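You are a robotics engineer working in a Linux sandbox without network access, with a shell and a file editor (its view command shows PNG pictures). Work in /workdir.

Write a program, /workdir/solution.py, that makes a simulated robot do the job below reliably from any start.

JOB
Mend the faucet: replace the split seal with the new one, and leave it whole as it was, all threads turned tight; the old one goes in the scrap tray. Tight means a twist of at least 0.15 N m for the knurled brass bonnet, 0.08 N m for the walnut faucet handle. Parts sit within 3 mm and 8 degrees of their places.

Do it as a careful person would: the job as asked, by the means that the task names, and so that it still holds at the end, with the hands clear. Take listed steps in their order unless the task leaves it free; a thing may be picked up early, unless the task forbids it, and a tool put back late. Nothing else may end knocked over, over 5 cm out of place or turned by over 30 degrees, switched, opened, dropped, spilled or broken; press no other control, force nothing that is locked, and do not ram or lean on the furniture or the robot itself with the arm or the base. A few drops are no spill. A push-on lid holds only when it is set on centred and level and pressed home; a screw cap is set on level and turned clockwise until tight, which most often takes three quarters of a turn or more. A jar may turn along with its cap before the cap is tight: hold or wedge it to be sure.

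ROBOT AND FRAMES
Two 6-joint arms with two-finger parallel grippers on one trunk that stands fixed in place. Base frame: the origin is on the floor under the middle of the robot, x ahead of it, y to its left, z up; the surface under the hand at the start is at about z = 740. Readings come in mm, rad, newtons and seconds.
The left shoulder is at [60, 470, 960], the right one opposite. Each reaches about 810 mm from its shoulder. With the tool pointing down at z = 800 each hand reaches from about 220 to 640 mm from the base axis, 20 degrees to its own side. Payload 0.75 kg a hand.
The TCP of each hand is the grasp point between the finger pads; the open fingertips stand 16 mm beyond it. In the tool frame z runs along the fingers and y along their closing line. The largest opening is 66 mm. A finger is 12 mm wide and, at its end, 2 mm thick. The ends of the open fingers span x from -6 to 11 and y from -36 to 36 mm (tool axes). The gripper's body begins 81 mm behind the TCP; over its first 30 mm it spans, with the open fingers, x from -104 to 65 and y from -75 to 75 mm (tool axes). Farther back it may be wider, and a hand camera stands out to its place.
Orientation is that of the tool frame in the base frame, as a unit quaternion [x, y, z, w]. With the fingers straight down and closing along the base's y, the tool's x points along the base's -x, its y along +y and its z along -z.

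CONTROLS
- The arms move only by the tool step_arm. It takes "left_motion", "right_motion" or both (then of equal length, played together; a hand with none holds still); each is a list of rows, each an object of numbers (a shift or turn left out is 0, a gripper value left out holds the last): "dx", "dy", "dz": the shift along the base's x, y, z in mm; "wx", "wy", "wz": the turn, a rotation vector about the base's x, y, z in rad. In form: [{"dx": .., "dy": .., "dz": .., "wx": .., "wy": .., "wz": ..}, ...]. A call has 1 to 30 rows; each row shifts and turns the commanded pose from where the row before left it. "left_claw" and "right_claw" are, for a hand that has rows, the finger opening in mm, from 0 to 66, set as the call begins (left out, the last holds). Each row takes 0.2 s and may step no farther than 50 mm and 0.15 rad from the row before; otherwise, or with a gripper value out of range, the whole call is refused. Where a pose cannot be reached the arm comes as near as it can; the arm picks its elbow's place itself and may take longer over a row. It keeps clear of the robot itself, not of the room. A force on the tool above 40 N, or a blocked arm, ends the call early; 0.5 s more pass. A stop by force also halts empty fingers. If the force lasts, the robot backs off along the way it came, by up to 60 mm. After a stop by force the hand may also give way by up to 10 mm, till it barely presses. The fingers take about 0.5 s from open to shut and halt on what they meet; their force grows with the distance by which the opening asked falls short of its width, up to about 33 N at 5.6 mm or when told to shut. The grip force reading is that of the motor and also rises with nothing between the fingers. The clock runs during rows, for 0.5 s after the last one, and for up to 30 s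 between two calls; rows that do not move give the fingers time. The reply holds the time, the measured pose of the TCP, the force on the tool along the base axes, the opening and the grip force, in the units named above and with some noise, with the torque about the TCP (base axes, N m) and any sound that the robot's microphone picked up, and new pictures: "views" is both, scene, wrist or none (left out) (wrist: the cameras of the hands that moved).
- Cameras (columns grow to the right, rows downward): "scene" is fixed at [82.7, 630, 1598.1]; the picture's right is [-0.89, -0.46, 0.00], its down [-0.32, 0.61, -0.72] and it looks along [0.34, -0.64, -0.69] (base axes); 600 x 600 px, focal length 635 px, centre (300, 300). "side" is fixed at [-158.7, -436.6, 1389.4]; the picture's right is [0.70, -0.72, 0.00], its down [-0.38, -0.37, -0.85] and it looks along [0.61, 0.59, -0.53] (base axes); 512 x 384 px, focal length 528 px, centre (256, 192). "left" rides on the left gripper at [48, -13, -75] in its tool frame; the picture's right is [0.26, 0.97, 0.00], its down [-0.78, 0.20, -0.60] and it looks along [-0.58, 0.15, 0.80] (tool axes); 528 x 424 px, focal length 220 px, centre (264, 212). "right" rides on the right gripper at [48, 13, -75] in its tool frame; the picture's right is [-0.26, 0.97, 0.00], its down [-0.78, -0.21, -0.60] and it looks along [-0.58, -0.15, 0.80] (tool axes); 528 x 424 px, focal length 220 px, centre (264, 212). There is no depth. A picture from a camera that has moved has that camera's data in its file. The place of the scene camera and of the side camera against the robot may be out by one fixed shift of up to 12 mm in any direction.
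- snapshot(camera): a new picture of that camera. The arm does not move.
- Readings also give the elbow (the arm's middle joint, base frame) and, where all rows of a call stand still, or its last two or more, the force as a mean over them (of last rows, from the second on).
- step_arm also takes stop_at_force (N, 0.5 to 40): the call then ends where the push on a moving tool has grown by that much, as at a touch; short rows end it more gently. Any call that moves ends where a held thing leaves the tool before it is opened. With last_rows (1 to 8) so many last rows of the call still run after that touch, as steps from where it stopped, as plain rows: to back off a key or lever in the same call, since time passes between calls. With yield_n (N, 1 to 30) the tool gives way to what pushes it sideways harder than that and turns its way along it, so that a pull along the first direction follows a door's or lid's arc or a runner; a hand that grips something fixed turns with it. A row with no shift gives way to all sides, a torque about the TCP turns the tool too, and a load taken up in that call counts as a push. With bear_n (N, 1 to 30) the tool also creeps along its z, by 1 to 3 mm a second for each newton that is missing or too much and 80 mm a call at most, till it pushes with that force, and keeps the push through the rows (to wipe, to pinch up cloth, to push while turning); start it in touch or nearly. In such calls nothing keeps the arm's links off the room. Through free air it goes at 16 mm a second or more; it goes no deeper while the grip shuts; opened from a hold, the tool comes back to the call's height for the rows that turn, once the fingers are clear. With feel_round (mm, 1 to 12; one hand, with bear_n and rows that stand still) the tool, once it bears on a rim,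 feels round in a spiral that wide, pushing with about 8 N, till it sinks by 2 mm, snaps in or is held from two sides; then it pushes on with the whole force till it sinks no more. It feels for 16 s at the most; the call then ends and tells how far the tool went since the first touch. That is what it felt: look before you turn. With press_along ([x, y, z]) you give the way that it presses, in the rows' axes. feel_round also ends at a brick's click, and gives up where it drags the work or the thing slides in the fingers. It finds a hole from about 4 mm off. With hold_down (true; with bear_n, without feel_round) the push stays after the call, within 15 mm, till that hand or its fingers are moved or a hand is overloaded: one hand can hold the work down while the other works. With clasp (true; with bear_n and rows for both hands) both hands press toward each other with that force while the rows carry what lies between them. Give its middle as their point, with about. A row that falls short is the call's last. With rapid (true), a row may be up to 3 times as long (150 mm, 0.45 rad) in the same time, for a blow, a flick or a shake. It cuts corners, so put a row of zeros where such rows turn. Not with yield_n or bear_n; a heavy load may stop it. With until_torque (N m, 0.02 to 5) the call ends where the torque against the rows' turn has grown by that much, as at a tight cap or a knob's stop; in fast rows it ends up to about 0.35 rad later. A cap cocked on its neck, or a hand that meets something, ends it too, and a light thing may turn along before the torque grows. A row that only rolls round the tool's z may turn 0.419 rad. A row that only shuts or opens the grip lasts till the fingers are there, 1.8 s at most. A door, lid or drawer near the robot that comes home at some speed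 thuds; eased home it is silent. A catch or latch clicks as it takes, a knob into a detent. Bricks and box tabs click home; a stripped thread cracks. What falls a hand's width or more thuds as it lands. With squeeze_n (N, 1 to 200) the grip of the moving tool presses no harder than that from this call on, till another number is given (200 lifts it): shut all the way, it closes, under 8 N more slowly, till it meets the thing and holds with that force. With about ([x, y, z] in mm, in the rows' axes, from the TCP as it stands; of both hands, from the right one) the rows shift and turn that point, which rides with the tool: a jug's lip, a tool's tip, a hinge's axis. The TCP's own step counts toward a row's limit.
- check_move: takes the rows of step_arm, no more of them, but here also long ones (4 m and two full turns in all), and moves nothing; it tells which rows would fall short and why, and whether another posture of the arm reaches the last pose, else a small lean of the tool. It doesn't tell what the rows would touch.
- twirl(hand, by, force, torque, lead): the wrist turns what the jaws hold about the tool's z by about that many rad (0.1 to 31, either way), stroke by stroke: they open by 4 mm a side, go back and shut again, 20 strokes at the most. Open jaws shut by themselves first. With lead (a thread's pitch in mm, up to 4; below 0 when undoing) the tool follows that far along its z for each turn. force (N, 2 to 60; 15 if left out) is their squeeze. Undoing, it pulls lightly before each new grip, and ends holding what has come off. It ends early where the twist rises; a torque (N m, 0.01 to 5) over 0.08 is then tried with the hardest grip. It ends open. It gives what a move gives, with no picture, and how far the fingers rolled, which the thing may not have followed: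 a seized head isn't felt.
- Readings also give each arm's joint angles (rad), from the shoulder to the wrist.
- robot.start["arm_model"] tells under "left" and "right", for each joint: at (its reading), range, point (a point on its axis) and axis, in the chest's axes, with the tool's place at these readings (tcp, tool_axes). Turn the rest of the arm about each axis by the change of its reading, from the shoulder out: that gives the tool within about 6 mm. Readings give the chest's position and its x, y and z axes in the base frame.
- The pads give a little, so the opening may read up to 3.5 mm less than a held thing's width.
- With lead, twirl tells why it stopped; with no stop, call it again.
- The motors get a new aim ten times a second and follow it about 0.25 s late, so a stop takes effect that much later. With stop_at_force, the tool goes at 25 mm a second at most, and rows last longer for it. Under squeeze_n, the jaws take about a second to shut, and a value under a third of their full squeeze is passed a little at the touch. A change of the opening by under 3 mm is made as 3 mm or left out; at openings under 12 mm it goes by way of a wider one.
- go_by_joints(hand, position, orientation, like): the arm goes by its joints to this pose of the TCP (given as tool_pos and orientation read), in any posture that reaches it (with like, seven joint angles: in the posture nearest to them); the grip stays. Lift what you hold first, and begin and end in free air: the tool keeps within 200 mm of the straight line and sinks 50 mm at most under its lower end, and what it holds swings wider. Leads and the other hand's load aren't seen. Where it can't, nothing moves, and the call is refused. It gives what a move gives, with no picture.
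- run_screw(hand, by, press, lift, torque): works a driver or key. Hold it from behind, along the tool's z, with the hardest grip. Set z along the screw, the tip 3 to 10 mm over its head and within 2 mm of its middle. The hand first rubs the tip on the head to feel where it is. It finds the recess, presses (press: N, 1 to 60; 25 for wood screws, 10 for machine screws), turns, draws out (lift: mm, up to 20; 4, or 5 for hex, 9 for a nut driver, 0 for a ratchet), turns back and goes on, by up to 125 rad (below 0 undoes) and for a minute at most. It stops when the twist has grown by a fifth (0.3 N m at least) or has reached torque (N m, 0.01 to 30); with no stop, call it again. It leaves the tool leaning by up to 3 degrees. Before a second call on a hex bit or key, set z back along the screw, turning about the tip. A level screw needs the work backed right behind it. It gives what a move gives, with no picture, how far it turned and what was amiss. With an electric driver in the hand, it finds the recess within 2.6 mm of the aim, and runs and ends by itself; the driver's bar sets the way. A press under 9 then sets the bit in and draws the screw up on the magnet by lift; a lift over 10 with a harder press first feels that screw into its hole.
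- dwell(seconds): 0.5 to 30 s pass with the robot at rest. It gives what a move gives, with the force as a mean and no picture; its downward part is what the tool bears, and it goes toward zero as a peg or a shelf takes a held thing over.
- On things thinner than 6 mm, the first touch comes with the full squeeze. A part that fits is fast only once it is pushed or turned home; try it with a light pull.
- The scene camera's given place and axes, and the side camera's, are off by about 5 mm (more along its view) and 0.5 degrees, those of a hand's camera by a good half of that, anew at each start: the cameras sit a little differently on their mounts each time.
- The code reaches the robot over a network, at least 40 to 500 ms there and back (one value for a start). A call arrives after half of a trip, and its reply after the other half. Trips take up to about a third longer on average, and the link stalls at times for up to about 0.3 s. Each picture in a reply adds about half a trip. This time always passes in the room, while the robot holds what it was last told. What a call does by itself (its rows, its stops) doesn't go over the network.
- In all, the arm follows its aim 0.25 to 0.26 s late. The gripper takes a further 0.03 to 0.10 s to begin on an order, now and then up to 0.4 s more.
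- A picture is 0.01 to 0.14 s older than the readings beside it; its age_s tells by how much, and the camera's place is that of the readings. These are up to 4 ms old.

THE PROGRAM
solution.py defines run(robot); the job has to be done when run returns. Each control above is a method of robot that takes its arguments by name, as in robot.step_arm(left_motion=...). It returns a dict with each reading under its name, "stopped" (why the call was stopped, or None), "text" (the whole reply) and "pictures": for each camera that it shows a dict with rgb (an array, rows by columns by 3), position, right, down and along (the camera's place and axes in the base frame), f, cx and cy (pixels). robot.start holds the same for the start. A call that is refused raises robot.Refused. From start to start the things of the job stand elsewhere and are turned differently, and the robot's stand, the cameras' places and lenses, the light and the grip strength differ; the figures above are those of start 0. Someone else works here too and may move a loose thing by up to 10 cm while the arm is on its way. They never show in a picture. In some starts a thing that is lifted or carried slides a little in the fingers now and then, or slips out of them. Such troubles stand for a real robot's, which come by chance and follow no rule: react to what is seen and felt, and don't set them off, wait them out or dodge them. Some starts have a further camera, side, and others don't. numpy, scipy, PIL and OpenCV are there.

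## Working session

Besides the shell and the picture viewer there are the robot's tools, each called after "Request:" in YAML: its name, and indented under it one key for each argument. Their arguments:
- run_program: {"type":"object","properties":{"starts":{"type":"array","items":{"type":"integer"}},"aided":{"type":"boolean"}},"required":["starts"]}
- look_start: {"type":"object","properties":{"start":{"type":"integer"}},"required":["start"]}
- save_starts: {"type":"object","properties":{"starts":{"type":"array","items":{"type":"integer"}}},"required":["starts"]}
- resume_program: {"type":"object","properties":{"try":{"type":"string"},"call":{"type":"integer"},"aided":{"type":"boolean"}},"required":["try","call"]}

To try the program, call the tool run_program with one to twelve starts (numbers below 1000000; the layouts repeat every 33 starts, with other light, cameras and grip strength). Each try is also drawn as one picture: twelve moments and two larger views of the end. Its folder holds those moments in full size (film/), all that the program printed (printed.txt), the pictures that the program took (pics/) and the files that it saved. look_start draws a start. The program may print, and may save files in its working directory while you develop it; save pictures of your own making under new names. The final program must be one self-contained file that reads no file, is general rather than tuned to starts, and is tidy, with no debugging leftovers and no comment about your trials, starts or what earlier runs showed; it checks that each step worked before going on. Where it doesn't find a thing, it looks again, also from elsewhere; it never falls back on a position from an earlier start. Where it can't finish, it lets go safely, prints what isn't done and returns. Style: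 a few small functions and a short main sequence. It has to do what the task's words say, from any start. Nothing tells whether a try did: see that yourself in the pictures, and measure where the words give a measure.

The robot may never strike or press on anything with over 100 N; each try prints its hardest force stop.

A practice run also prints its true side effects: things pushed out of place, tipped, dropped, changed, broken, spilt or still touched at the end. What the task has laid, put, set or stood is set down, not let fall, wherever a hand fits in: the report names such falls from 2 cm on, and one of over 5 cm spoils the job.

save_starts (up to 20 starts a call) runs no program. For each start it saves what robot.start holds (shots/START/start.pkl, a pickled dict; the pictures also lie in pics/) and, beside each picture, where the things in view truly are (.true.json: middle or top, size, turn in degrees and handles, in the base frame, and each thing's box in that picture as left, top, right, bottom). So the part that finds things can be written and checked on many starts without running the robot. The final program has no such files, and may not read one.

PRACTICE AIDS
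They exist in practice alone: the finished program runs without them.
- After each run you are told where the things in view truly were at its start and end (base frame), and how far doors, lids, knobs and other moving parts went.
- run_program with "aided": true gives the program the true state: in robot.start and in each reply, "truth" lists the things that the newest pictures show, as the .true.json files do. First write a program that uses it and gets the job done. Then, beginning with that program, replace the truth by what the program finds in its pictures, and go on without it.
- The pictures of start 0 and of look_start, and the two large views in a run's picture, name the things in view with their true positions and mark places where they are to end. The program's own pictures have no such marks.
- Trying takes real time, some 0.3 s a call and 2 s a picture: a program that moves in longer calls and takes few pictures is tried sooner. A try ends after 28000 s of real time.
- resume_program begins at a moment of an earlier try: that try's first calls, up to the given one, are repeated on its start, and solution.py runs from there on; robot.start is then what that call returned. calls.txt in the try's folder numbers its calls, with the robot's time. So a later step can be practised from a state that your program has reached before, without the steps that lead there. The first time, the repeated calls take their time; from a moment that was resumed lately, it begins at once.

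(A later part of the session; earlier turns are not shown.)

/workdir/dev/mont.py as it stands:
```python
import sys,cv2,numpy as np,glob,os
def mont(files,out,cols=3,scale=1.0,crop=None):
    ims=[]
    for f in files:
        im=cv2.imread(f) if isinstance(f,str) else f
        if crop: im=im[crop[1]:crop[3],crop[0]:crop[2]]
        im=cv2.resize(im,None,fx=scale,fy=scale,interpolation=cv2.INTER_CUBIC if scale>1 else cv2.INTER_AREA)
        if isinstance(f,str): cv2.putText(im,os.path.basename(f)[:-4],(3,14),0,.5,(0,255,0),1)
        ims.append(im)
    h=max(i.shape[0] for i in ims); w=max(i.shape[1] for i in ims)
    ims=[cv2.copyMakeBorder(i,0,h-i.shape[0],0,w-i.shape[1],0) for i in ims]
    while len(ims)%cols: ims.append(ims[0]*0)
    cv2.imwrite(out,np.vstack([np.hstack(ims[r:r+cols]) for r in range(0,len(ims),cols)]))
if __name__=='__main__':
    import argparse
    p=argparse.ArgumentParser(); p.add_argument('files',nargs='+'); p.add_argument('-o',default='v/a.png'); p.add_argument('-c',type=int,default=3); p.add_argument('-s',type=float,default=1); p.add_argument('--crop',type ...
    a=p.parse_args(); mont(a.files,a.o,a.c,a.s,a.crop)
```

```bash
cd /workdir && cat build.sh && cat dev/debug.py
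```

```text
#!/bin/bash
# ./build.sh [extra.py] : dev build ; ./build.sh final : clean build
cd /workdir
if [ "$1" = final ]; then cat src/*.py | grep -v '#D$' > solution.py; else cat src/*.py $1 dev/debug.py > solution.py; fi
python3 -c "import ast;ast.parse(open('solution.py').read())"; wc -l solution.py


import pickle as _pk, time as _tm, traceback as _tb
np.set_printoptions(precision=1, suppress=True, linewidth=250)
_NOTES, _VIEWS, TRUTH, _STATE = [], [], {}, {'calls': 0, 'tag': '', 'F0': None, 'time': 0}
_NAMES = {HANDLE: 'walnut faucet handle', BONNET: 'knurled brass bonnet', RING: 'white friction ring', OLD_SEAL: 'split seal', NEW_SEAL: 'new seal'}
def true_at(part):
    t = TRUTH.get(_NAMES.get(part, part))
    if t is None or _STATE['F0'] is None: return None
    return str(np.r_[t['centre'][:2], t['foot_top_z'][0]] - _STATE['F0']) + ('' if not t['tilt'] else ' tilt %s' % t['tilt']) + ('' if t['call'] >= _STATE['calls'] - 1 else ' (old)')
def note(*a):
    _NOTES.append('%d ' % _STATE['calls'] + ' '.join(('%.2f' % x if isinstance(x, (float, np.floating)) else str(x)) for x in a))
def tag(t):
    _STATE['tag'] = t; note('##', t, 't=%.0f' % _STATE['time'])
def keep(arm, view):
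    note('view', len(_VIEWS), _STATE['tag'])
    _VIEWS.append(dict(view=view, tag=_STATE['tag'], hand=arm.hand, tool=arm.tool(view.q), truth=dict(TRUTH), call=_STATE['calls'], F0=_STATE['F0'], point=np.array(arm.point), upright=arm.upright, held=arm.held and arm.held.name, focal=view.focal))
class Proxy:
    def __init__(s, robot):
        s._r, s.start, s.Refused = robot, robot.start, robot.Refused; s._see(robot.start)
    def _see(s, r):
        _STATE['time'] = r.get('time_s', _STATE['time'])
        for t in r.get('truth') or []:
            old = TRUTH.get(t['name'])
            if old and 'centre' in t and t['name'] in ('scrap tray', 'peg board') and norm(np.subtract(old['centre'], t['centre'])) > 2: note('MOVED', t['name'], old['centre'], t['centre'])
            TRUTH[t['name']] = dict(t, call=_STATE['calls'])
        if _STATE['F0'] is None and _NAMES[HANDLE] in TRUTH: _STATE['F0'] = np.array([*TRUTH[_NAMES[HANDLE]]['centre'][:2], 740])
        heard = [l for l in r.get('text', '').split('\n') if 'sound' in l or 'hear' in l]
        if heard: note('SOUND', heard)
    def __getattr__(s, name):
        def call(**kw):
            r = getattr(s._r, name)(**kw); _STATE['calls'] += 1; s._see(r); return r
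        return call
_run = run
def run(robot):
    t0 = _tm.process_time()
    try: _run(Proxy(robot))
    except Exception: note(_tb.format_exc()); print(_tb.format_exc()[-600:])
    tag('end')
    open('notes.txt', 'w').write('\n'.join(_NOTES) + '\n')
    for v in _VIEWS:
        w = v.pop('view'); v.update(rgb=w.rgb.astype('u1'), pose=w.pose, q=w.q, width=w.width)
    _pk.dump(_VIEWS, open('views.pkl', 'wb'))
    print('cpu %.0f s, %d views' % (_tm.process_time() - t0, len(_VIEWS)))
```

```bash
cd /workdir && cat src/20_edges.py src/25_seeing.py src/40_faucet.py
```

```text
# ---------------------------------------------------------------- pictures and edges

class View:
    """A picture of a hand's camera, with the joint angles at which it was taken."""

    def __init__(self, picture, q, width):
        self.rgb = picture["rgb"]
        self.focal, self.centre = picture["f"], np.array([picture["cx"], picture["cy"]]) - 0.5
        self.q, self.width, self.pose, self.marks = q, width, np.eye(4), None

    def project(self, points, pose=None):
        pose = self.pose if pose is None else pose
        seen = (points - pose[:3, 3]) @ pose[:3, :3]
        return self.centre + self.focal * seen[..., :2] / np.maximum(seen[..., 2:], 1.0)


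def sample(image, pixels, outside=np.nan):
    flat = pixels.reshape(-1, pixels.shape[-2], 2).astype(np.float32)
    values = cv2.remap(np.float32(image), flat[..., 0], flat[..., 1], cv2.INTER_LINEAR, borderValue=[outside] * 4)
    return values.reshape(pixels.shape[:-1] + image.shape[2:])


def line(a, b, bright, count):
    """Edge samples from a to b: rows of (point, direction, way to the bright side)."""
    a, b = np.array(a, float), np.array(b, float)
    share = 0.05 + 0.9 * (np.arange(count)[:, None] + 0.5) / count
    return np.stack(np.broadcast_arrays(a + share * (b - a), unit(b - a), np.array(bright, float)), 1)


def rim(centre, radius, count, outward=1):
    """Edge samples round a level circle."""
    c = circle(count)
    return np.stack([centre + radius * c, c[:, [1, 0, 2]] * [-1, 1, 0], outward * c], 1)


def find_edges(view, image, edges, reach, pose=None):
    """Search across each edge for the step in brightness. Gives its pixel, normal and height."""
    at = view.project(edges[:, 0], pose)
    along = unit(view.project(edges[:, 0] + 0.1 * edges[:, 1], pose) - at)
    normal = along[:, ::-1] * [1, -1]
    normal *= np.sign(((view.project(edges[:, 0] + 0.1 * edges[:, 2], pose) - at) * normal).sum(1))[:, None]
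    steps = np.arange(-reach - 1.5, reach + 1.6, 0.25)
    across = at[:, None] + normal[:, None] * steps[:, None]
    profile = np.mean([sample(image, across + side * along[:, None]) for side in (-0.8, 0, 0.8)], 0)
    rise, steps = profile[:, 6:] - profile[:, :-6], steps[3:-3]
    rise[~np.isfinite(rise).all(1)] = 0
    best = (rise * np.exp(-0.5 * (steps / reach / 1.3) ** 2)).argmax(1)
    height = rise[np.arange(len(best)), best]
    weight = np.clip(rise - 0.5 * height[:, None], 0, None) * (np.abs(steps - steps[best, None]) < 1.6)
    offset = (weight * steps).sum(1) / (weight.sum(1) + 1e-6)
    return at + normal * offset[:, None], normal, height


def mark(view, image, edges, reach, least, pose=None):
    """The edges that show in the picture, as (model points, pixels, normals)."""
    pixels, normals, heights = find_edges(view, image, edges, reach, pose)
    shown = heights > least
    return edges[shown, 0], pixels[shown], normals[shown]


def misfit(view, marks, pose):
    points, pixels, normals = marks
    return ((view.project(points, pose) - pixels) * normals).sum(1)


def robust_fit(residuals, spread, start=None, scale=0.3):
    """Least squares that shrugs off stray edges, with each unknown held near 0 by its spread."""
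    spread = np.array(spread, float)

    def terms(x):
        r = residuals(x * spread)
        return np.r_[np.sign(r) * scale * np.sqrt(np.log1p((r / scale) ** 2)), x]
    first = np.zeros(len(spread)) if start is None else start / spread
    return least_squares(terms, first, max_nfev=30, xtol=1e-4, ftol=1e-5).x * spread


# ---------------------------------------------------------------- seeing the parts

WOOD = (5.1, 0.25, 0.4)


@functools.lru_cache(10)
def tones(view):
    """The picture as (lightness, red over green, green over blue), each measured against the table's wood."""
    logs = np.log(cv2.GaussianBlur(np.float32(view.rgb), (0, 0), 0.7) + 12)
    image = logs @ np.float32([[1 / 3, 1, 0], [1 / 3, -1, 1], [1 / 3, 0, -1]])
    seen = image[::4, ::4].reshape(-1, 3)
    seen = seen[(np.abs(seen - WOOD) < (0.7, 0.2, 0.22)).all(1)]
    return image - np.float32(np.median(seen, 0) if len(seen) > 200 else WOOD)


def is_wood(t):
    return (np.abs(t[..., 0]) < 0.45) & (np.abs(t[..., 1] - 0.02) < 0.08) & (np.abs(t[..., 2]) < 0.12)


def likeness(view, colour):
    middle, spread = np.float32(colour)
    return np.exp(-0.5 * (((tones(view) - middle) / spread) ** 2).sum(-1) ** 2 / 2)


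def outline(part, eye):
    """What shows of a part from the eye, in its own frame: points on edges, their directions, points on faces."""
    a = np.array([circle(part.sides) * radius + [0, 0, z] for radius, z in part.profile])
    b = np.roll(a, -1, 1)
    facing = ((eye - a[:-1]) * np.cross(b[1:] - a[:-1], a[1:] - b[:-1])).sum(-1) > 0
    creases, flanks = facing[1:] | facing[:-1], facing != np.roll(facing, 1, 1)
    ends = zip(np.r_[a[1:-1][creases], a[:-1][flanks]], np.r_[b[1:-1][creases], a[1:][flanks]])
    edges = np.concatenate([line(p, q, p, int(norm(q - p) / 3) + 1) for p, q in ends])
    faces = (a[1:] + a[:-1] + b[1:] + b[:-1]) / 4
    return edges[:, 0], edges[:, 1], faces[1:-1][facing[1:-1]]


def fit_part(view, part, guess, spread, rounds=8):
    """Shift and turn a part about its gripped middle till its edges and colour match the picture.

    The spread says how far it may be from the guess, along and about the guess's axes.
    Gives a score from 0 to 1 and the part's frame.
    """
    image, like = tones(view) * np.float32([1, 1.5, 1.5]), likeness(view, part.colour)
    slopes = [cv2.Sobel(image, -1, *order, scale=1 / 8) for order in ((1, 0), (0, 1))]
    pivot, spread, random = np.array([0, 0, part.level]), np.array(spread, float), np.random.default_rng(0)
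    best, T = np.zeros(6), guess
    for size in 1.2 * 0.6 ** np.arange(rounds):
        points, ways, faces = outline(part, carry(inverse(T), view.pose[:3, 3]))
        trials = np.r_[[best], best + size * random.standard_normal((int(300 + 1500 * size), 6))]
        turns = guess[:3, :3] @ Rotation.from_euler("XYZ", (trials * spread)[:, 3:]).as_matrix()
        feet = carry(guess, pivot + (trials * spread)[:, :3]) - turns @ pivot
        at, ahead, inside = [view.project(p @ turns.transpose(0, 2, 1) + feet[:, None]) for p in (points, points + ways, faces)]
        along = unit(ahead - at)
        step = norm(sample(slopes[0], at, 0) * along[..., 1:] - sample(slopes[1], at, 0) * along[..., :1], axis=-1)
        scores = (step / (step + 0.07)).mean(1) * np.sqrt(sample(like, inside, 0).mean(1))
        i = (scores * (1 - 0.01 * (trials ** 2 * (spread > 0)).sum(1))).argmax()
        best, T = trials[i], frame(turns[i], feet[i])
    return scores[i], T


# ---------------------------------------------------------------- finding the faucet, calibrating the arms

# Rods (from, to, radius) that cover the faucet: body, spout, bonnet, handle and the upright.
FAUCET_RODS = [((45, 0, 78), (-28, 0, 78), 17), ((-25, 0, 75), (-48, 0, 30), 9), ((0, 0, 80), (0, 0, 122), 18),
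               ((0, 0, 120), (0, 0, 200), 17), ((54, -12, 0), (54, -12, 90), 14), ((54, 12, 0), (54, 12, 90), 14)]


def behind_faucet(eye, points):
    rays = unit(points - eye)
    balls = np.concatenate([np.linspace([*a, radius], [*b, radius], 8) for a, b, radius in FAUCET_RODS])
    ways = balls[:, :3] - eye
    return ((ways ** 2).sum(1) - (rays @ ways.T) ** 2 < balls[:, 3] ** 2).any(-1)


def finger_edges(width):
    """The outline of both fingers near their tips, in the tool's frame."""
    edges = []
    for s in (-1, 1):
        y = s * (width / 2 + 0.07)
        edges += [line([7.0, y, TIP], [0.2, y, TIP], [0, -s / 2, 1], 8),
                  line([-2.02, y + s * 0.18, 14], [-9.54, y + s * 2.21, -8], [-1, -s, 0], 16),
                  line([9.08, y + s * 3.13, 13], [13.38, y + s * 12.14, -8], [1, 0, 1], 16)]
    return np.concatenate(edges)


def plate_edges(eye):
    """The edges of the faucet's dark foot plate, its label and its bolts that show from this place."""
    edges = []

    def side(a, b, outward, count, top):
        z = 2.2 if np.dot(eye[:2] - a, outward) > 0 else top
        edges.append(line([*a, z], [*b, z], [*outward, 0], count))
    side((-50, -45), (-50, 45), (-1, 0), 30, 6.9)
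    for s in (-1, 1):
        side((60, s * 24), (60, s * 45), (1, 0), 7, 6.9)
        side((-50, s * 45), (-16, s * 45), (0, s), 13, 6.9)
        side((16, s * 45), (60, s * 45), (0, s), 13, 6.9)
        side((-12, s * 67.1), (12, s * 67.1), (0, s), 8, 3.5)
        side((s * 12.2, 49), (s * 12.2, 67), (s, 0), 6, 3.5)
        side((s * 12.2, -49), (s * 12.2, -67), (s, 0), 6, 3.5)
        edges += [line([-47.5, s * 35.4, 8.8], [-30.6, s * 35.4, 8.8], [0, -s, 0], 6),
                  line([-39.05 + s * 8.43, -35.4, 8.8], [-39.05 + s * 8.43, 35.4, 8.8], [-s, 0, 0], 24),
                  rim([0, s * 56.95, 6.5], 4.4, 10, -1)]
    edges = np.concatenate(edges)
    return edges[~behind_faucet(eye, edges[:, 0])]


def match_plate(view, low, high, angles):
    """Search a part of the table for the foot plate. Gives the score and the plate's frame."""
    places = grid(np.arange(low[0] - 80, high[0] + 81, 2), np.arange(low[1] - 80, high[1] + 81, 2), [6])[:, :, 0]
    image = sample(view.rgb, view.project(places), 130.0)
    around = grid(np.arange(-80, 81, 2), np.arange(-80, 81, 2), [0])[:, :, 0]
    best = (0.0, np.eye(4))
    for angle in angles:
        x, y, _ = np.moveaxis(around @ turn([0, 0, angle]), -1, 0)
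        plate, margin = [(abs(x - 5) < 55 + m) & (abs(y) < 45 + m) | (abs(x) < 12 + m) & (abs(y) < 67 + m) for m in (0, 10)]
        pattern = np.where(plate[..., None], (75, 85, 90), (230, 180, 115)).astype(np.float32)
        pattern[(abs(x + 39) < 8) & (abs(y) < 35) | (np.hypot(x, abs(y) - 57) < 4.5)] = 255
        mask = margin & (x < 45) & ((abs(y) > 16) | (x < -52))
        score = cv2.matchTemplate(image, pattern, cv2.TM_CCOEFF_NORMED, mask=mask.astype(np.float32))
        score[~(np.abs(score) <= 1)] = 0
        i, j = np.unravel_index(score.argmax(), score.shape)
        if score[i, j] > best[0]:
            best = (score[i, j], frame(turn([0, 0, angle]), places[i + 40, j + 40] * [1, 1, 0]))
    return best


def fit_plate(view, pose, reaches=(5, 3, 2, 2)):
    """Fit the camera's pose to the plate's edges and note them in the view. Gives the pose, or None."""
    red = np.float32(view.rgb[..., 0])
    for reach in reaches:
        marks = mark(view, red, plate_edges(pose[:3, 3]), reach, 35, pose)
        if len(marks[0]) < 80:
            return None
        step = robust_fit(lambda x: misfit(view, marks, shifted(x) @ pose), [10] * 3 + [0.1] * 3, scale=0.12 * reach)
        pose = shifted(step) @ pose
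    agreed = np.abs(misfit(view, marks, pose)) < 0.5
    note('plate', agreed.sum(), len(agreed)) #D
    if agreed.sum() < 80 or agreed.mean() < 0.75:
        return None
    view.marks = tuple(m[agreed] for m in marks)
    return pose


def fit_fingers(arm, views):
    """The fingers stay put in the pictures, so the brightest of these shows their outline."""
    view = arm.finger_view = copy.copy(views[0])
    red = np.max([v.rgb[..., 0] for v in views], 0)
    errors = arm.errors.copy()

    def mount(shift):
        errors[11:14] = shift
        return arm.camera_mount(errors)
    shift = np.zeros(3)
    for reach in (16, 10, 6, 4, 2, 2):
        view.marks = mark(view, red, finger_edges(view.width), reach, 35, mount(shift))
        shift = robust_fit(lambda x: misfit(view, view.marks, mount(x)), ERROR_SPREAD[11:14], shift, 0.15 * reach)
    agreed = np.abs(misfit(view, view.marks, mount(shift))) < 1
    note('fingers', shift, agreed.sum()) #D
    if agreed.sum() < 50:
        raise Trouble("the fingers do not show in the %s camera" % arm.hand)


def fit_errors(arm, scale=0.3):
    """Find the reading errors that explain all pictures of the plate and of the fingers."""
    def residuals(e):
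        mount = arm.camera_mount(e)
        misfits = [misfit(v, v.marks, arm.tool(v.q, e) @ mount) for v in arm.plate_views]
        if arm.finger_view:
            misfits += [misfit(arm.finger_view, arm.finger_view.marks, mount)] * 2
        return np.concatenate(misfits) + e[17]
    for s in (10.0, scale):
        arm.errors = robust_fit(residuals, ERROR_SPREAD, arm.errors, s)
    note('errors', len(arm.plate_views), 'med', np.median(np.abs(residuals(arm.errors))), arm.errors[:3], arm.errors[3:11] * 57.3, arm.errors[11:14], arm.errors[14:17] * 57.3) #D


def learn_from(arm, view):
    """Add a picture to the arm's calibration, if it shows the plate."""
    pose = fit_plate(view, view.pose) if len(arm.plate_views) > 3 else None
    if pose is None:
        plate = match_plate(view, (-40, -40), (40, 40), np.radians([-8, -4, 0, 4, 8]))[1]
        pose = fit_plate(view, inverse(plate) @ view.pose)
    if pose is not None:
        arm.plate_views.append(view)
        fit_errors(arm)
        view.pose = arm.tool(view.q) @ arm.camera_mount()
    return pose is not None


def find_faucet(left, right):
    """Look round with the left hand till the plate shows, and put both arms into the faucet's frame."""
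    lookouts = [(280, 170, 304, 0.3, 0), (300, 60, 304, 0.8, 0.1), (300, 280, 304, 0.3, 0), (250, 120, 314, -0.4, 0)]
    for angles in (range(-12, 13, 4), range(0, 360, 6)):
        for pose in lookouts:
            left.move(pose)
            view = left.look()
            score, plate = match_plate(view, (230, -150), (620, 380), np.radians(angles))
            note('match', score, plate[:2, 3]) #D
            if score > 0.45 and fit_plate(view, inverse(plate) @ view.pose) is not None:
                for arm in (left, right):
                    arm.base = inverse(plate) @ arm.base
                left.plate_views.append(view)
                fit_errors(left)
                return view
    raise Trouble("the faucet is nowhere to be seen")


def calibrate(arm):
    """Look at the plate from several poses. Gives the pictures."""
    out = unit(np.r_[-arm.shoulder()[:2], 0])
    across = np.array([-out[1], out[0], 0])
    least = max(0, norm(arm.shoulder()[:2]) - 600)
    views = []
    for back, aside, height, yaw, tilt in [(90, 0, 254, -0.9, 0), (70, -50, 254, 0.9, 0), (100, 60, 254, 1.8, 0),
                                           (90, 50, 244, 0, 0.3), (150, 50, 154, -0.3, 0), (150, -50, 154, 0.3, 0),
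                                           (120, 0, 244, 0, -0.15)]:
        pose = np.r_[across * aside * arm.side - out * (back + least), yaw * arm.side, tilt] + [0, 0, height, 0, 0]
        if arm.reaches(pose):
            arm.move(pose)
            views.append(arm.look())
            learn_from(arm, views[-1])
    if len(arm.plate_views) < 3:
        raise Trouble("the %s camera sees too little of the faucet" % arm.hand)
    fit_fingers(arm, views)
    fit_errors(arm)
    for view in views:
        view.pose = arm.tool(view.q) @ arm.camera_mount()
    return views
```

```bash
cd /workdir && cat src/50_table.py; cat dev/mock.py; cat dev/core.py; cat dev/sub.py
```

```text
# ---------------------------------------------------------------- the table

CELL = 4.0
CELLS = grid(np.arange(-330, 261, CELL), np.arange(-520, 441, CELL), [0])[:, :, 0]
PLATE = (abs(CELLS[..., 0] - 5) < 62) & (abs(CELLS[..., 1]) < 52) | (abs(CELLS[..., 0]) < 19) & (abs(CELLS[..., 1]) < 74)
TRAY_HALF, TRAY_FLOOR, TRAY_RIM = np.array([60, 45]), 4.0, 26.0
DECK_FRONT, DECK_TOP = 116.0, 95.0  # the robot's own stand, before its shoulders and over the table
SURE = 0.24  # the least score of a fit that is believed
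# Boxes (low corner, high corner, widens with the opening) that cover a hand, in the tool's frame.
HAND_BOXES = [((-7, -4, -5), (12, 4, TIP), 1), ((-18, -18, -50), (27, 18, -5), 1), ((-18, -38, -81), (20, 38, -50), 1),
              ((-28, -75, -112), (24, 75, -81), 0), ((-42, -40, -230), (42, 40, -112), 0),
              ((-105, -25, -135), (-28, 25, -88), 0), ((20, -28, -92), (62, 28, -62), 0)]


def hand_points(width):
    points = []
    for low, high, widens in HAND_BOXES:
        spread = np.array([0, widens * width / 2, 0])
        sides = [np.linspace(a, b, int((b - a) / 13) + 2) for a, b in zip(low - spread, high + spread)]
        points.append(grid(*sides).reshape(-1, 3))
    return np.concatenate(points)


def rod_points(a, b, radius):
    way = unit(np.subtract(b, a))
    first = unit(np.cross(way, [0.1, 1, 0.1]))
    ring = circle(10) @ np.array([first, np.cross(way, first), way]) * radius
    return (np.linspace(a, b, int(norm(np.subtract(b, a)) / 7) + 2)[:, None] + ring).reshape(-1, 3)


def near(place, radius):
    return norm(CELLS[..., :2] - place[:2], axis=-1) < radius


def from_above(view, image, height):
    """The picture laid onto the cells of the table, at a height over them."""
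    return sample(image, view.project(CELLS + [0, 0, height]), 0)


def mean_round(cells, outer, inner=-1):
    distance = norm(grid(*[np.arange(-9, 10) * CELL] * 2), axis=-1)
    ring = ((distance <= outer) & (distance > inner)).astype(np.float32)
    return cv2.filter2D(cells, -1, ring / ring.sum())


def traces(view, part):
    """How much each cell looks as if the part stood on it."""
    like, around = likeness(view, part.colour), (part.radius + 17, part.radius + 8)
    low, high = [from_above(view, like, share * part.height) for share in (0.4, 0.9)]
    wood = mean_round(from_above(view, is_wood(tones(view)), 0.4 * part.height), *around)
    inside = np.minimum(mean_round(low, part.radius - 1), mean_round(high, part.radius - 1))
    shown = ~behind_faucet(view.pose[:3, 3], CELLS + [0, 0, 0.9 * part.height])
    return inside * (1 - mean_round(high, *around)) * (0.3 + 0.7 * wood) * shown


def find_tray(views):
    """The frame of the tray's floor, or None."""
    blue, wood = np.sum([[from_above(v, image, 18) for image in (likeness(v, BLUE), is_wood(tones(v)))] for v in views], 0)
    blue = (blue - 0.5 * wood) / np.maximum(blue + wood, 1)
    around, best = grid(*[np.arange(-20, 21) * CELL] * 2, [0])[:, :, 0], (0.6, None)
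    for angle in np.radians(range(0, 180, 6)):
        beyond = (np.abs(around @ turn([0, 0, angle]))[..., :2] - TRAY_HALF).max(-1)
        shape = (beyond < 0) - 0.5 * ((beyond > 2) & (beyond < 12))
        score = cv2.filter2D(blue, -1, (shape / (beyond < 0).sum()).astype(np.float32))
        if score.max() > best[0]:
            best = (score.max(), frame(turn([0, 0, angle]), CELLS.reshape(-1, 3)[score.argmax()] + [0, 0, TRAY_FLOOR]))
    note('tray', best[0], best[1] is not None and best[1][:2, 3], 'truly', true_at('scrap tray')) #D
    return best[1]


class Table:
    """What is known of the table: bare wood, the tray, the loose parts, and the parts on the stem with their heights."""

    def __init__(self, views, shoulder):
        self.deck = CELLS[..., 0] < shoulder[0] + DECK_FRONT
        self.votes, self.places, self.tray = np.zeros(PLATE.shape), {}, find_tray(views)
        self.stem = {part: part.seat for part in (OLD_SEAL, RING, BONNET, HANDLE)}
        self.add(views)
        pale = ndimage.binary_closing(self.votes < 0, np.ones((7, 7))) & ~self.tray_cells(16)
        self.leaflet = ndimage.binary_opening(pale & (CELLS[..., 0] > 66) & (CELLS[..., 1] > -240), np.ones((10, 10)))

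    def add(self, views):
        """Each picture votes for the cells that show wood, and against those that show something pale."""
        for view in views:
            wood = is_wood(tones(view))
            self.votes += from_above(view, np.where(wood, 1, -1.0 * (tones(view)[..., 0] > -0.2)), 0)
        return views

    def bare(self):
        return ndimage.binary_opening(self.votes > 0.5, np.ones((3, 3))) & ~PLATE & ~self.leaflet & ~self.deck

    def tray_cells(self, margin):
        if self.tray is None:
            return np.zeros(PLATE.shape, bool)
        return (np.abs(carry(inverse(self.tray), CELLS)[..., :2]) < TRAY_HALF + margin).all(-1)

    def find(self, views, part):
        """Look for a loose part in these pictures, first where it was, and note its place. Gives that, or None."""
        maps = [traces(view, part) for view in views]
        total = np.sum(maps, 0) * (ndimage.binary_dilation(self.bare(), iterations=6) & ~PLATE & ~self.leaflet | self.tray_cells(0))
        guesses = [self.places.pop(part)] if part in self.places else []
        for _ in range(3):
            if total.max() > 0.08:
                guesses.append(CELLS.reshape(-1, 3)[total.argmax()])
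                total[near(guesses[-1], 25)] = 0
        for guess in guesses:
            cells = near(guess, 8)
            floor = TRAY_FLOOR if self.tray_cells(-8)[cells].any() else 0
            view = views[np.argmax([m[cells].sum() for m in maps])]
            score, T = fit_part(view, part, frame(np.eye(3), [*guess[:2], floor]), part.spread(4))
            note('find', part.name, 'guess', guess[:2], 'score', score, T[:3, 3], 'truly', true_at(part)) #D
            if score > SURE:
                self.places[part] = T[:3, 3]
                return T[:3, 3]
        return None

    def obstacles(self, but=None):
        """Points on all that a hand must not meet. What is not wood is taken as low, but the leaflet slopes up."""
        covered = ~self.bare() & ~PLATE & ~self.tray_cells(16)
        for place in self.places.values():
            covered &= ~near(place, 22)
        covered = ndimage.binary_opening(covered, np.ones((2, 2)))
        heights = np.where(self.leaflet, np.minimum(np.cumsum(self.leaflet, 0) * CELL * 2.8, 270), 30)
        heights[self.deck] = DECK_TOP
        points = [np.c_[CELLS[covered][:, :2], heights[covered]], CELLS[PLATE] + [0, 0, 6]]
        points += [CELLS[self.tray_cells(2) & ~self.tray_cells(-6)] + [0, 0, z] for z in (TRAY_RIM / 2, TRAY_RIM)]
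        points += [rod_points(*rod) for rod in FAUCET_RODS[:2] + FAUCET_RODS[4:] + [((0, 0, 80), (0, 0, STEM_TOP), 11)]]
        standing = [(part, np.array([0, 0, z])) for part, z in self.stem.items()] + list(self.places.items())
        points += [rod_points(at, at + [0, 0, part.height], part.radius) for part, at in standing if part is not but]
        return cKDTree(np.concatenate(points))


def plan(arm, place, tilts, point_at, width, obstacles):
    """The easiest pose that brings the tool's point_at(tilt) to a place from above, or None."""
    best, hand = (np.inf, None), hand_points(width)
    beyond = np.r_[8 * unit(place[:2] - arm.shoulder()[:2]), 0, 0, 0]
    for tilt in tilts:
        for yaw in sorted(np.linspace(-2.8, 2.8, 17), key=abs):
            cost = 25 * abs(tilt) + 2 * abs(yaw)
            if cost >= best[0]:
                break
            poses = [np.r_[place, yaw, tilt] + rise * UP for rise in (0, 50)]
            points = np.concatenate([carry(arm.frame_of(pose, point_at(tilt)), hand) for pose in poses])
            gap = min(obstacles.query(points, distance_upper_bound=25)[0].min(), 25)
            cost += 1.5 * (25 - gap)
            if gap > 6 and cost < best[0] and all(arm.reaches(pose + beyond, point_at(tilt)) for pose in poses):
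                best = (cost, poses[0])
    return best[1]


def free_spot(table, part, users):
    """A bare spot near the faucet where each of the users (arm, tilts) can set the part down or take it."""
    gap = ndimage.distance_transform_edt(table.bare() & ~table.tray_cells(4)) * CELL
    cost = 0.25 * norm(CELLS, axis=-1) + 1.5 * np.maximum(60 - gap, 0) + np.maximum(CELLS[..., 0], 0)
    cost[(gap < 24) | near(np.zeros(2), 105)] = np.inf
    for place in table.places.values():
        away = norm(CELLS - place, axis=-1)
        cost += np.maximum(95 - away, 0) + np.where(away < 42, np.inf, 0)
    for arm, _ in users:
        reach = norm(CELLS[..., :2] - arm.shoulder()[:2], axis=-1)
        cost += np.maximum(reach - (500 if users[0][0] is users[-1][0] else 570), 0) + np.maximum(340 - reach, 0)
    obstacles = table.obstacles()
    for _ in range(16):
        spot = CELLS.reshape(-1, 3)[cost.argmin()]
        if np.isfinite(cost.min()) and all(
                plan(arm, spot, tilts, part.point, part.opening, obstacles) is not None for arm, tilts in users):
            return spot
        cost[near(spot, 22)] = np.inf
    raise Trouble("there is no room on the table for the " + part.name)
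"""Kinematic dry run of the logic: no physics, no vision."""
import core,time,traceback
from core import *
LOG=[]
core.tag=lambda t: LOG.append(t)
def note(*a):
    if a[0] in('TROUBLE',): LOG.append('!!'+str(a[1]))
    if len(sys.argv)==2 and a[0] in('move','TROUBLE'): print(a[:3], traceback.format_exc()[-700:] if a[0]=='TROUBLE' else '')
    if a[0]=='stance': LOG.append('%.2f'%a[1])
core.note=note
class R:
    class Refused(Exception): pass
    def __init__(s,i): s.start=pickle.load(open(f'/workdir/shots/{i}/start.pkl','rb'))
def play(s,aims,**o):
    s.aim=aims[-1]; s.q=s.goal; s.stopped=None; W['rows']+=len(aims)+3; W['calls']+=1
    c=o.get(s.hand+'_claw')
    if c is not None: s.width=c or (30 if W['opening']>45 else 18); W['opening']=c
    s.twist=0
    if 'until_torque' in o: s.stopped='t'; W['t']=1
    elif W.get('t'): s.twist=-1; W['t']=0
    p=s.pose()
    if W.get('job') and W['job'].table:
        for q in aims:
            pts=carry(s.tool(q),hand_points(38)); 
            if pts[:,2].min()<-14: LOG.append('LOW')
Arm.play=play
def jump(s,p): s.q=s.goal=s.aim=s.joints(p,s.point); s.unsure=False; assert s.q is not None
Arm.jump=jump
class V:
    def __init__(s,a): s.q=a.q
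Arm.look=lambda s:V(s)
def find_faucet(l,r):
    for a in(l,r): a.base=frame(np.eye(3),-W['F0'])
core.find_faucet=find_faucet
core.learn_from=lambda a,v:a.plate_views.append(v)
def ff(a,v): a.finger_view=1
core.fit_fingers=ff; core.fit_errors=lambda a:None
V.pose=None
def rect(t,m=0): return (np.abs((CELLS-(np.array(t['centre'])-W['F0']))@turn([0,0,np.radians(t['yaw'])]))[...,:2]<np.array(t['size'][:2])/2+m).all(-1)
def tray(v): t=W['th']['scrap tray']; return frame(turn([0,0,np.radians(t['yaw'])]),[*(np.array(t['centre'])-W['F0'])[:2],4])
core.find_tray=tray
def add(s,views):
    if not s.votes.any():
        th=W['th']; B=CELLS+W['F0']; s.votes[:]=1
        things=[t for t in th.values() if 'centre' in t]
        s.votes[(B[...,0]<min(230,th['new seal']['centre'][0]-30))|(B[...,1]<min(th['scrap tray']['centre'][1]-85,th['new seal']['centre'][1]-30,-180))]=0
        s.votes[rect(th['scrap tray'],4)]=0
        if 'peg board' in th: s.votes[rect(th['peg board'],4)]=-1
        s.votes[(CELLS[...,0]>max(110,th['new seal']['centre'][0]-W['F0'][0]+70))&(abs(CELLS[...,1]-40)<210)&~rect(th['scrap tray'],40)]=-1
    return views
Table.add=add
def find(s,views,part):
    if part not in s.places: s.places[part]=(np.array(W['th']['new seal']['centre'])-W['F0'])*[1,1,0]
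    return s.places[part]
Table.find=find
core.check_hold=lambda a,v:False
core.on_stem=lambda v,p:p.seat
core.from_above=lambda v,im,h:np.ones(PLATE.shape)*im
core.is_wood=lambda t:float(not LOG[-1].startswith('discard')); core.tones=lambda v:0; core.likeness=lambda v,c:1
_J=Job.__init__
def init(s,r): _J(s,r); W['job']=s
Job.__init__=init
core.print=lambda *a:None
for i in map(int,sys.argv[1:]) if sys.argv[1:] else range(33):
    th=truth(i); th.setdefault('scrap tray',dict(centre=th['scrap']['top'],size=[120,90],yaw=th['scrap']['yaw'])); W=dict(th=th,F0=np.array([*th[NAMES[HANDLE]]['centre'][:2],740]),rows=0,calls=0,opening=0); LOG.clear(); t0=time.time()
    try: run(R(i))
    except Exception: LOG.append(traceback.format_exc()[-300:])
    short=[l for l in LOG if l[:2] in('!!','0.','se','su','LO') and l not in('set handle','set bonnet','set friction ring') or '\n' in l]
    print(i,W['F0'][:2],W['calls'],'%.0fs'%(time.time()-t0),' | '.join(short[1:]))
import glob,pickle,sys,json
sys.path.insert(0,'/workdir/dev')
for _f in sorted(glob.glob('/workdir/src/*.py')): exec(compile(open(_f).read(),_f,'exec'))
from mont import mont
np.set_printoptions(precision=2,suppress=True,linewidth=200)
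def truth(i):
    th={}
    for f in glob.glob(f'/workdir/shots/{i%33}/pics/*.true.json'):
        for t in json.load(open(f))['things']: th[t['name']]=t
    return th
def campose(p): return frame(squared_up([p['right'],p['down'],p['along']]),p['position'])
def toolpose(r,h): return frame(Rotation.from_quat(r[h+'_orientation']).as_matrix(),r[h+'_tool_pos'])
def show(view,pts=(),s=3,c=None,size=(520,400),gamma=1,pose=None,px=()):
    im=cv2.resize((255*(view.rgb[...,::-1]/255)**gamma).astype('u1'),None,fx=s,fy=s,interpolation=cv2.INTER_CUBIC)
    uv=view.project(np.array(pts).reshape(-1,3),pose)
    for a in uv: cv2.circle(im,tuple(map(int,np.clip((a+.5)*s,-9999,9999))),1,(0,255,0),-1)
    for a in px: cv2.circle(im,tuple(map(int,(a+.5)*s)),1,(255,0,255),-1)
    c=uv.mean(0) if c is None else np.array(c)
    return cv2.getRectSubPix(im,size,tuple(map(float,c*s)))
def note(*a): pass
def tag(*a): pass
def true_at(*a): pass
def keep(*a): pass
def load(run):
    out=[]
    for i,d in enumerate(pickle.load(open(f'/workdir/runs/{run}/views.pkl','rb'))):
        v=View(dict(rgb=d['rgb'],f=220.4,cx=264.,cy=212.),d['q'],d['width']); v.__dict__.update({k:d[k] for k in d if k!='rgb'}); v.i=i; out.append(v)
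    return out
def drawfit(v,part,T,txt='',s=3,size=(260,260)):
    p,_,f=outline(part,carry(inverse(T),v.pose[:3,3])); im=show(v,carry(T,p),s=s,size=size,gamma=.7)
    for k,l in enumerate(txt.split('\n')): cv2.putText(im,l,(3,13+14*k),0,.42,(255,0,0),1)
    return im
NAMES={HANDLE:'walnut faucet handle',BONNET:'knurled brass bonnet',RING:'white friction ring',OLD_SEAL:'split seal',NEW_SEAL:'new seal'}
def sub(p,*pairs):
    s=open(p).read()
    for a,b in pairs:
        assert a in s,(p,a); s=s.replace(a,b)
    open(p,'w').write(s)
```

```bash
cd /workdir && cat dev/e10.py; cat dev/e9.py | head -60; ls runs | tail -12
```

```text
def run(robot):
  a=Arm(robot,'left'); a.jump([300,100,300,0,0]); a.claw(38)
  for P in (np.array([340,60,235,0,0.]),np.array([372,-24,200,0,.42])):
    a.jump(P+20*UP); a.move(P,learn=0)
    G=a.joints(P,a.point); R=turn([0,0,a.bearing(P)]); print('elbow',G[2])
    def by(q):
        T=a.chain.forward(q); t=a.reply['time_s']
        a.read(robot.go_by_joints(hand='left', position=T[:3, 3].tolist(), like=np.insert(q, 2, 0).tolist(), orientation=Rotation.from_matrix(T[:3, :3]).as_quat().tolist())); a.aim=q
    way=np.array([1,1,1,1,0,1]); lo=G+np.choose(way,USUAL_LEAD); hi=a.joints(P+10*UP,a.point)+np.choose(1-way,USUAL_LEAD)-[.006,0,0,.012,0,.012]
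    rl=lo+[0,-.008,-.003,0,.003,0]
    for k in range(2):
        by(hi); by(lo); z=[a.pose()[2]-P[2]]
        for _ in range(8): a.read(robot.dwell(seconds=.5) if k else robot.step_arm(left_motion=[{}])); z.append(a.pose()[2]-P[2])
        print('sink',k,np.array(z))
    def w1(): a.play([hi,hi,lo,lo,lo,rl])
    def w2(): by(hi); by(lo); a.play([rl])
    def w3(): by(hi); a.play([lo,lo,lo,rl])
    def w4(): by(hi); by(lo); a.play([lo]*8+[rl])
    for v in (w1,w2,w3,w4):
        out=[]; t=a.reply['time_s']
        for k in range(9):
            v(); m=(P-a.pose())[:3]@R; a.play([a.aim]*5); m2=(P-a.pose())[:3]@R; out.append(np.r_[m,m2-m])
        out=np.array(out[1:]); print(v.__name__,'%.1fs'%((a.reply['time_s']-t)/9),'mean',out.mean(0),'sd',np.array2string(out.std(0),precision=2)); note(v.__name__,'\n',out)
    a.goal=G; a.move(P+40*UP,learn=0)
def run(robot):
    a=Arm(robot,'left'); out=[]
    a.jump([400,100,280,0,0]); a.jump([300,30,150,0,0]); q0=a.aim.copy(); T0=a.chain.forward(q0)
    def rec(tag,d): out.append((tag,d,(np.delete(a.reply['left_joint angles'],2)-q0)*1e3,a.reply['left_tool_pos']-T0[:3,3],a.reply['time_s'],a.reply['left_wrist_torque']))
    def go(d,tag=None):
        q=q0+np.array(d)*1e-3; T=a.chain.forward(q)
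        a.read(robot.go_by_joints(hand='left', position=T[:3, 3].tolist(), like=np.insert(q, 2, 0).tolist(), orientation=Rotation.from_matrix(T[:3, :3]).as_quat().tolist()))
        if tag: rec(tag,d)
    go(-40)
    for k in range(-10,11): go(k,'up')
    for k in range(10,-11,-1): go(k,'down')
    for k in range(6): go(-40); go(0,'rep')
    for k in range(8): go(-40); go(k,'from-')
    for k in range(8): go(40); go(k,'from+')
    print(a.reply['text'][:300])
    _pk.dump(out,open('out.pkl','wb'))
017_start23
017_start4
017_start6
017_start7
018_start0
019_start0
020_start16
020_start6
021_start23
021_start6
022_start23
022_start6
```

```bash
cd /workdir && for r in 022_start6 022_start23 021_start6; do echo == $r; head -30 runs/$r/printed.txt | cut -c1-220; done; ls runs/019_start0; grep -n "go_by" -r runs/0*/calls.txt | awk -F: '{print $1}' | sort | uniq -c | head -30
```

```text
== 022_start6
elbow 1.0567420981579132
sink 0 [ 0.3 -1.3 -1.3 -1.3 -1.3 -1.3 -1.3 -1.4 -1.4]
sink 1 [-1.2 -1.5 -1.5 -1.5 -1.5 -1.5 -1.5 -1.5 -1.5]
w1 3.4s mean [ 0.7 -0.3  1.8  0.   0.  -0. ] sd [0.8  0.59 1.91 0.05 0.09 0.  ]
w2 4.1s mean [-0.2 -0.7  1.7  0.1  0.1  0. ] sd [0.32 0.27 0.78 0.17 0.36 0.1 ]
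w3 3.9s mean [ 0.3  0.3  2.5 -0.2  0.2  0.1] sd [0.94 0.78 0.78 0.39 0.32 0.1 ]
w4 5.7s mean [-0.5 -0.4  1.4  0.   0.   0. ] sd [0.34 0.43 0.54 0.   0.   0.  ]
elbow 1.205204840435741
sink 0 [-0.5 -0.8 -0.8 -0.8 -0.8 -0.8 -0.8 -0.8 -0.8]
sink 1 [-0.3 -0.5 -0.5 -0.5 -0.5 -0.5 -0.5 -0.5 -0.5]
w1 3.4s mean [0.4 0.5 2.4 0.1 0.1 0.1] sd [1.28 1.72 2.01 0.23 0.21 0.1 ]
w2 4.1s mean [ 0.2 -0.3  1.3  0.  -0.   0. ] sd [0.5  0.43 0.48 0.06 0.03 0.05]
w3 3.8s mean [-0.  -0.5  1.6  0.  -0.   0. ] sd [1.04 1.12 0.93 0.02 0.03 0.03]
w4 5.7s mean [ 0.2  0.3  1.5  0.   0.  -0. ] sd [0.38 0.69 0.63 0.02 0.03 0.  ]
cpu 1 s, 0 views
== 022_start23
elbow 1.055565676074813
sink 0 [-0.2 -0.9 -0.9 -0.9 -0.9 -0.9 -0.9 -0.9 -0.9]
sink 1 [ 0.1 -0.2 -0.2 -0.2 -0.2 -0.2 -0.2 -0.2 -0.2]
w1 3.5s mean [ 0.4  0.1  1.5  0.1  0.1 -0.1] sd [0.89 0.64 1.41 0.11 0.19 0.23]
w2 4.2s mean [-0.1 -0.8  1.  -0.   0.  -0.1] sd [0.55 0.23 0.48 0.07 0.14 0.31]
w3 4.0s mean [-0.2 -0.7  1.7 -0.   0.   0. ] sd [0.65 0.68 1.28 0.11 0.08 0.07]
w4 5.8s mean [-0.1 -0.6  1.8  0.  -0.  -0. ] sd [0.35 0.62 0.47 0.03 0.02 0.  ]
elbow 1.20406698934899
sink 0 [-0.4 -1.1 -1.1 -1.1 -1.2 -1.2 -1.2 -1.2 -1.2]
sink 1 [-0.7 -1.2 -1.2 -1.2 -1.2 -1.2 -1.2 -1.2 -1.2]
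w1 3.5s mean [ 0.9 -0.4  1.5 -0.   0.1  0. ] sd [0.52 0.8  0.98 0.04 0.05 0.03]
w2 4.2s mean [ 0.2 -0.6  1.2 -0.   0.  -0. ] sd [0.34 0.63 0.44 0.05 0.04 0.  ]
w3 4.0s mean [ 0.3 -0.6  1.5  0.   0.  -0. ] sd [0.71 0.85 1.32 0.01 0.07 0.  ]
w4 5.8s mean [ 0.3 -0.8  1.2  0.   0.1  0. ] sd [0.54 0.55 0.65 0.01 0.1  0.03]
cpu 1 s, 0 views
== 021_start6
v1 6.9s mean [-0.9 -0.1  1.5  0.   0.3  0.9] sd [0.48 0.46 1.26 0.17 0.46 0.98]
v2 6.7s mean [-0.6 -0.9  0.6  0.3  0.9  4.2] sd [0.2  0.22 0.96 0.41 0.38 1.21]
v3 6.8s mean [-0.7 -1.1  0.9  0.4  1.5  3.3] sd [0.25 0.17 1.12 0.58 0.58 0.78]
v4 7.5s mean [-0.4 -0.7  1.1  0.2  0.3 -0. ] sd [0.22 0.2  0.36 0.37 0.66 0.04]
v5 7.5s mean [-0.4 -0.7  1.5  0.3  0.1  0. ] sd [0.42 0.28 0.59 0.59 0.13 0.16]
cpu 1 s, 0 views
calls.txt
film
film.png
pics
printed.txt
solution.py
     10 runs/010_start24/calls.txt
      9 runs/011_start24/calls.txt
      4 runs/012_start24/calls.txt
      4 runs/012_start3/calls.txt
      2 runs/013_start3/calls.txt
      1 runs/014_start24/calls.txt
      1 runs/014_start3/calls.txt
      1 runs/015_start3/calls.txt
     89 runs/016_start24/calls.txt
      7 runs/017_start0/calls.txt
      2 runs/017_start12/calls.txt
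      6 runs/017_start14/calls.txt
      6 runs/017_start16/calls.txt
      2 runs/017_start23/calls.txt
      2 runs/017_start4/calls.txt
      2 runs/017_start6/calls.txt
      5 runs/017_start7/calls.txt
      2 runs/018_start0/calls.txt
      2 runs/019_start0/calls.txt
     47 runs/020_start16/calls.txt
     47 runs/020_start6/calls.txt
     66 runs/021_start23/calls.txt
     66 runs/021_start6/calls.txt
    101 runs/022_start23/calls.txt
    101 runs/022_start6/calls.txt
```

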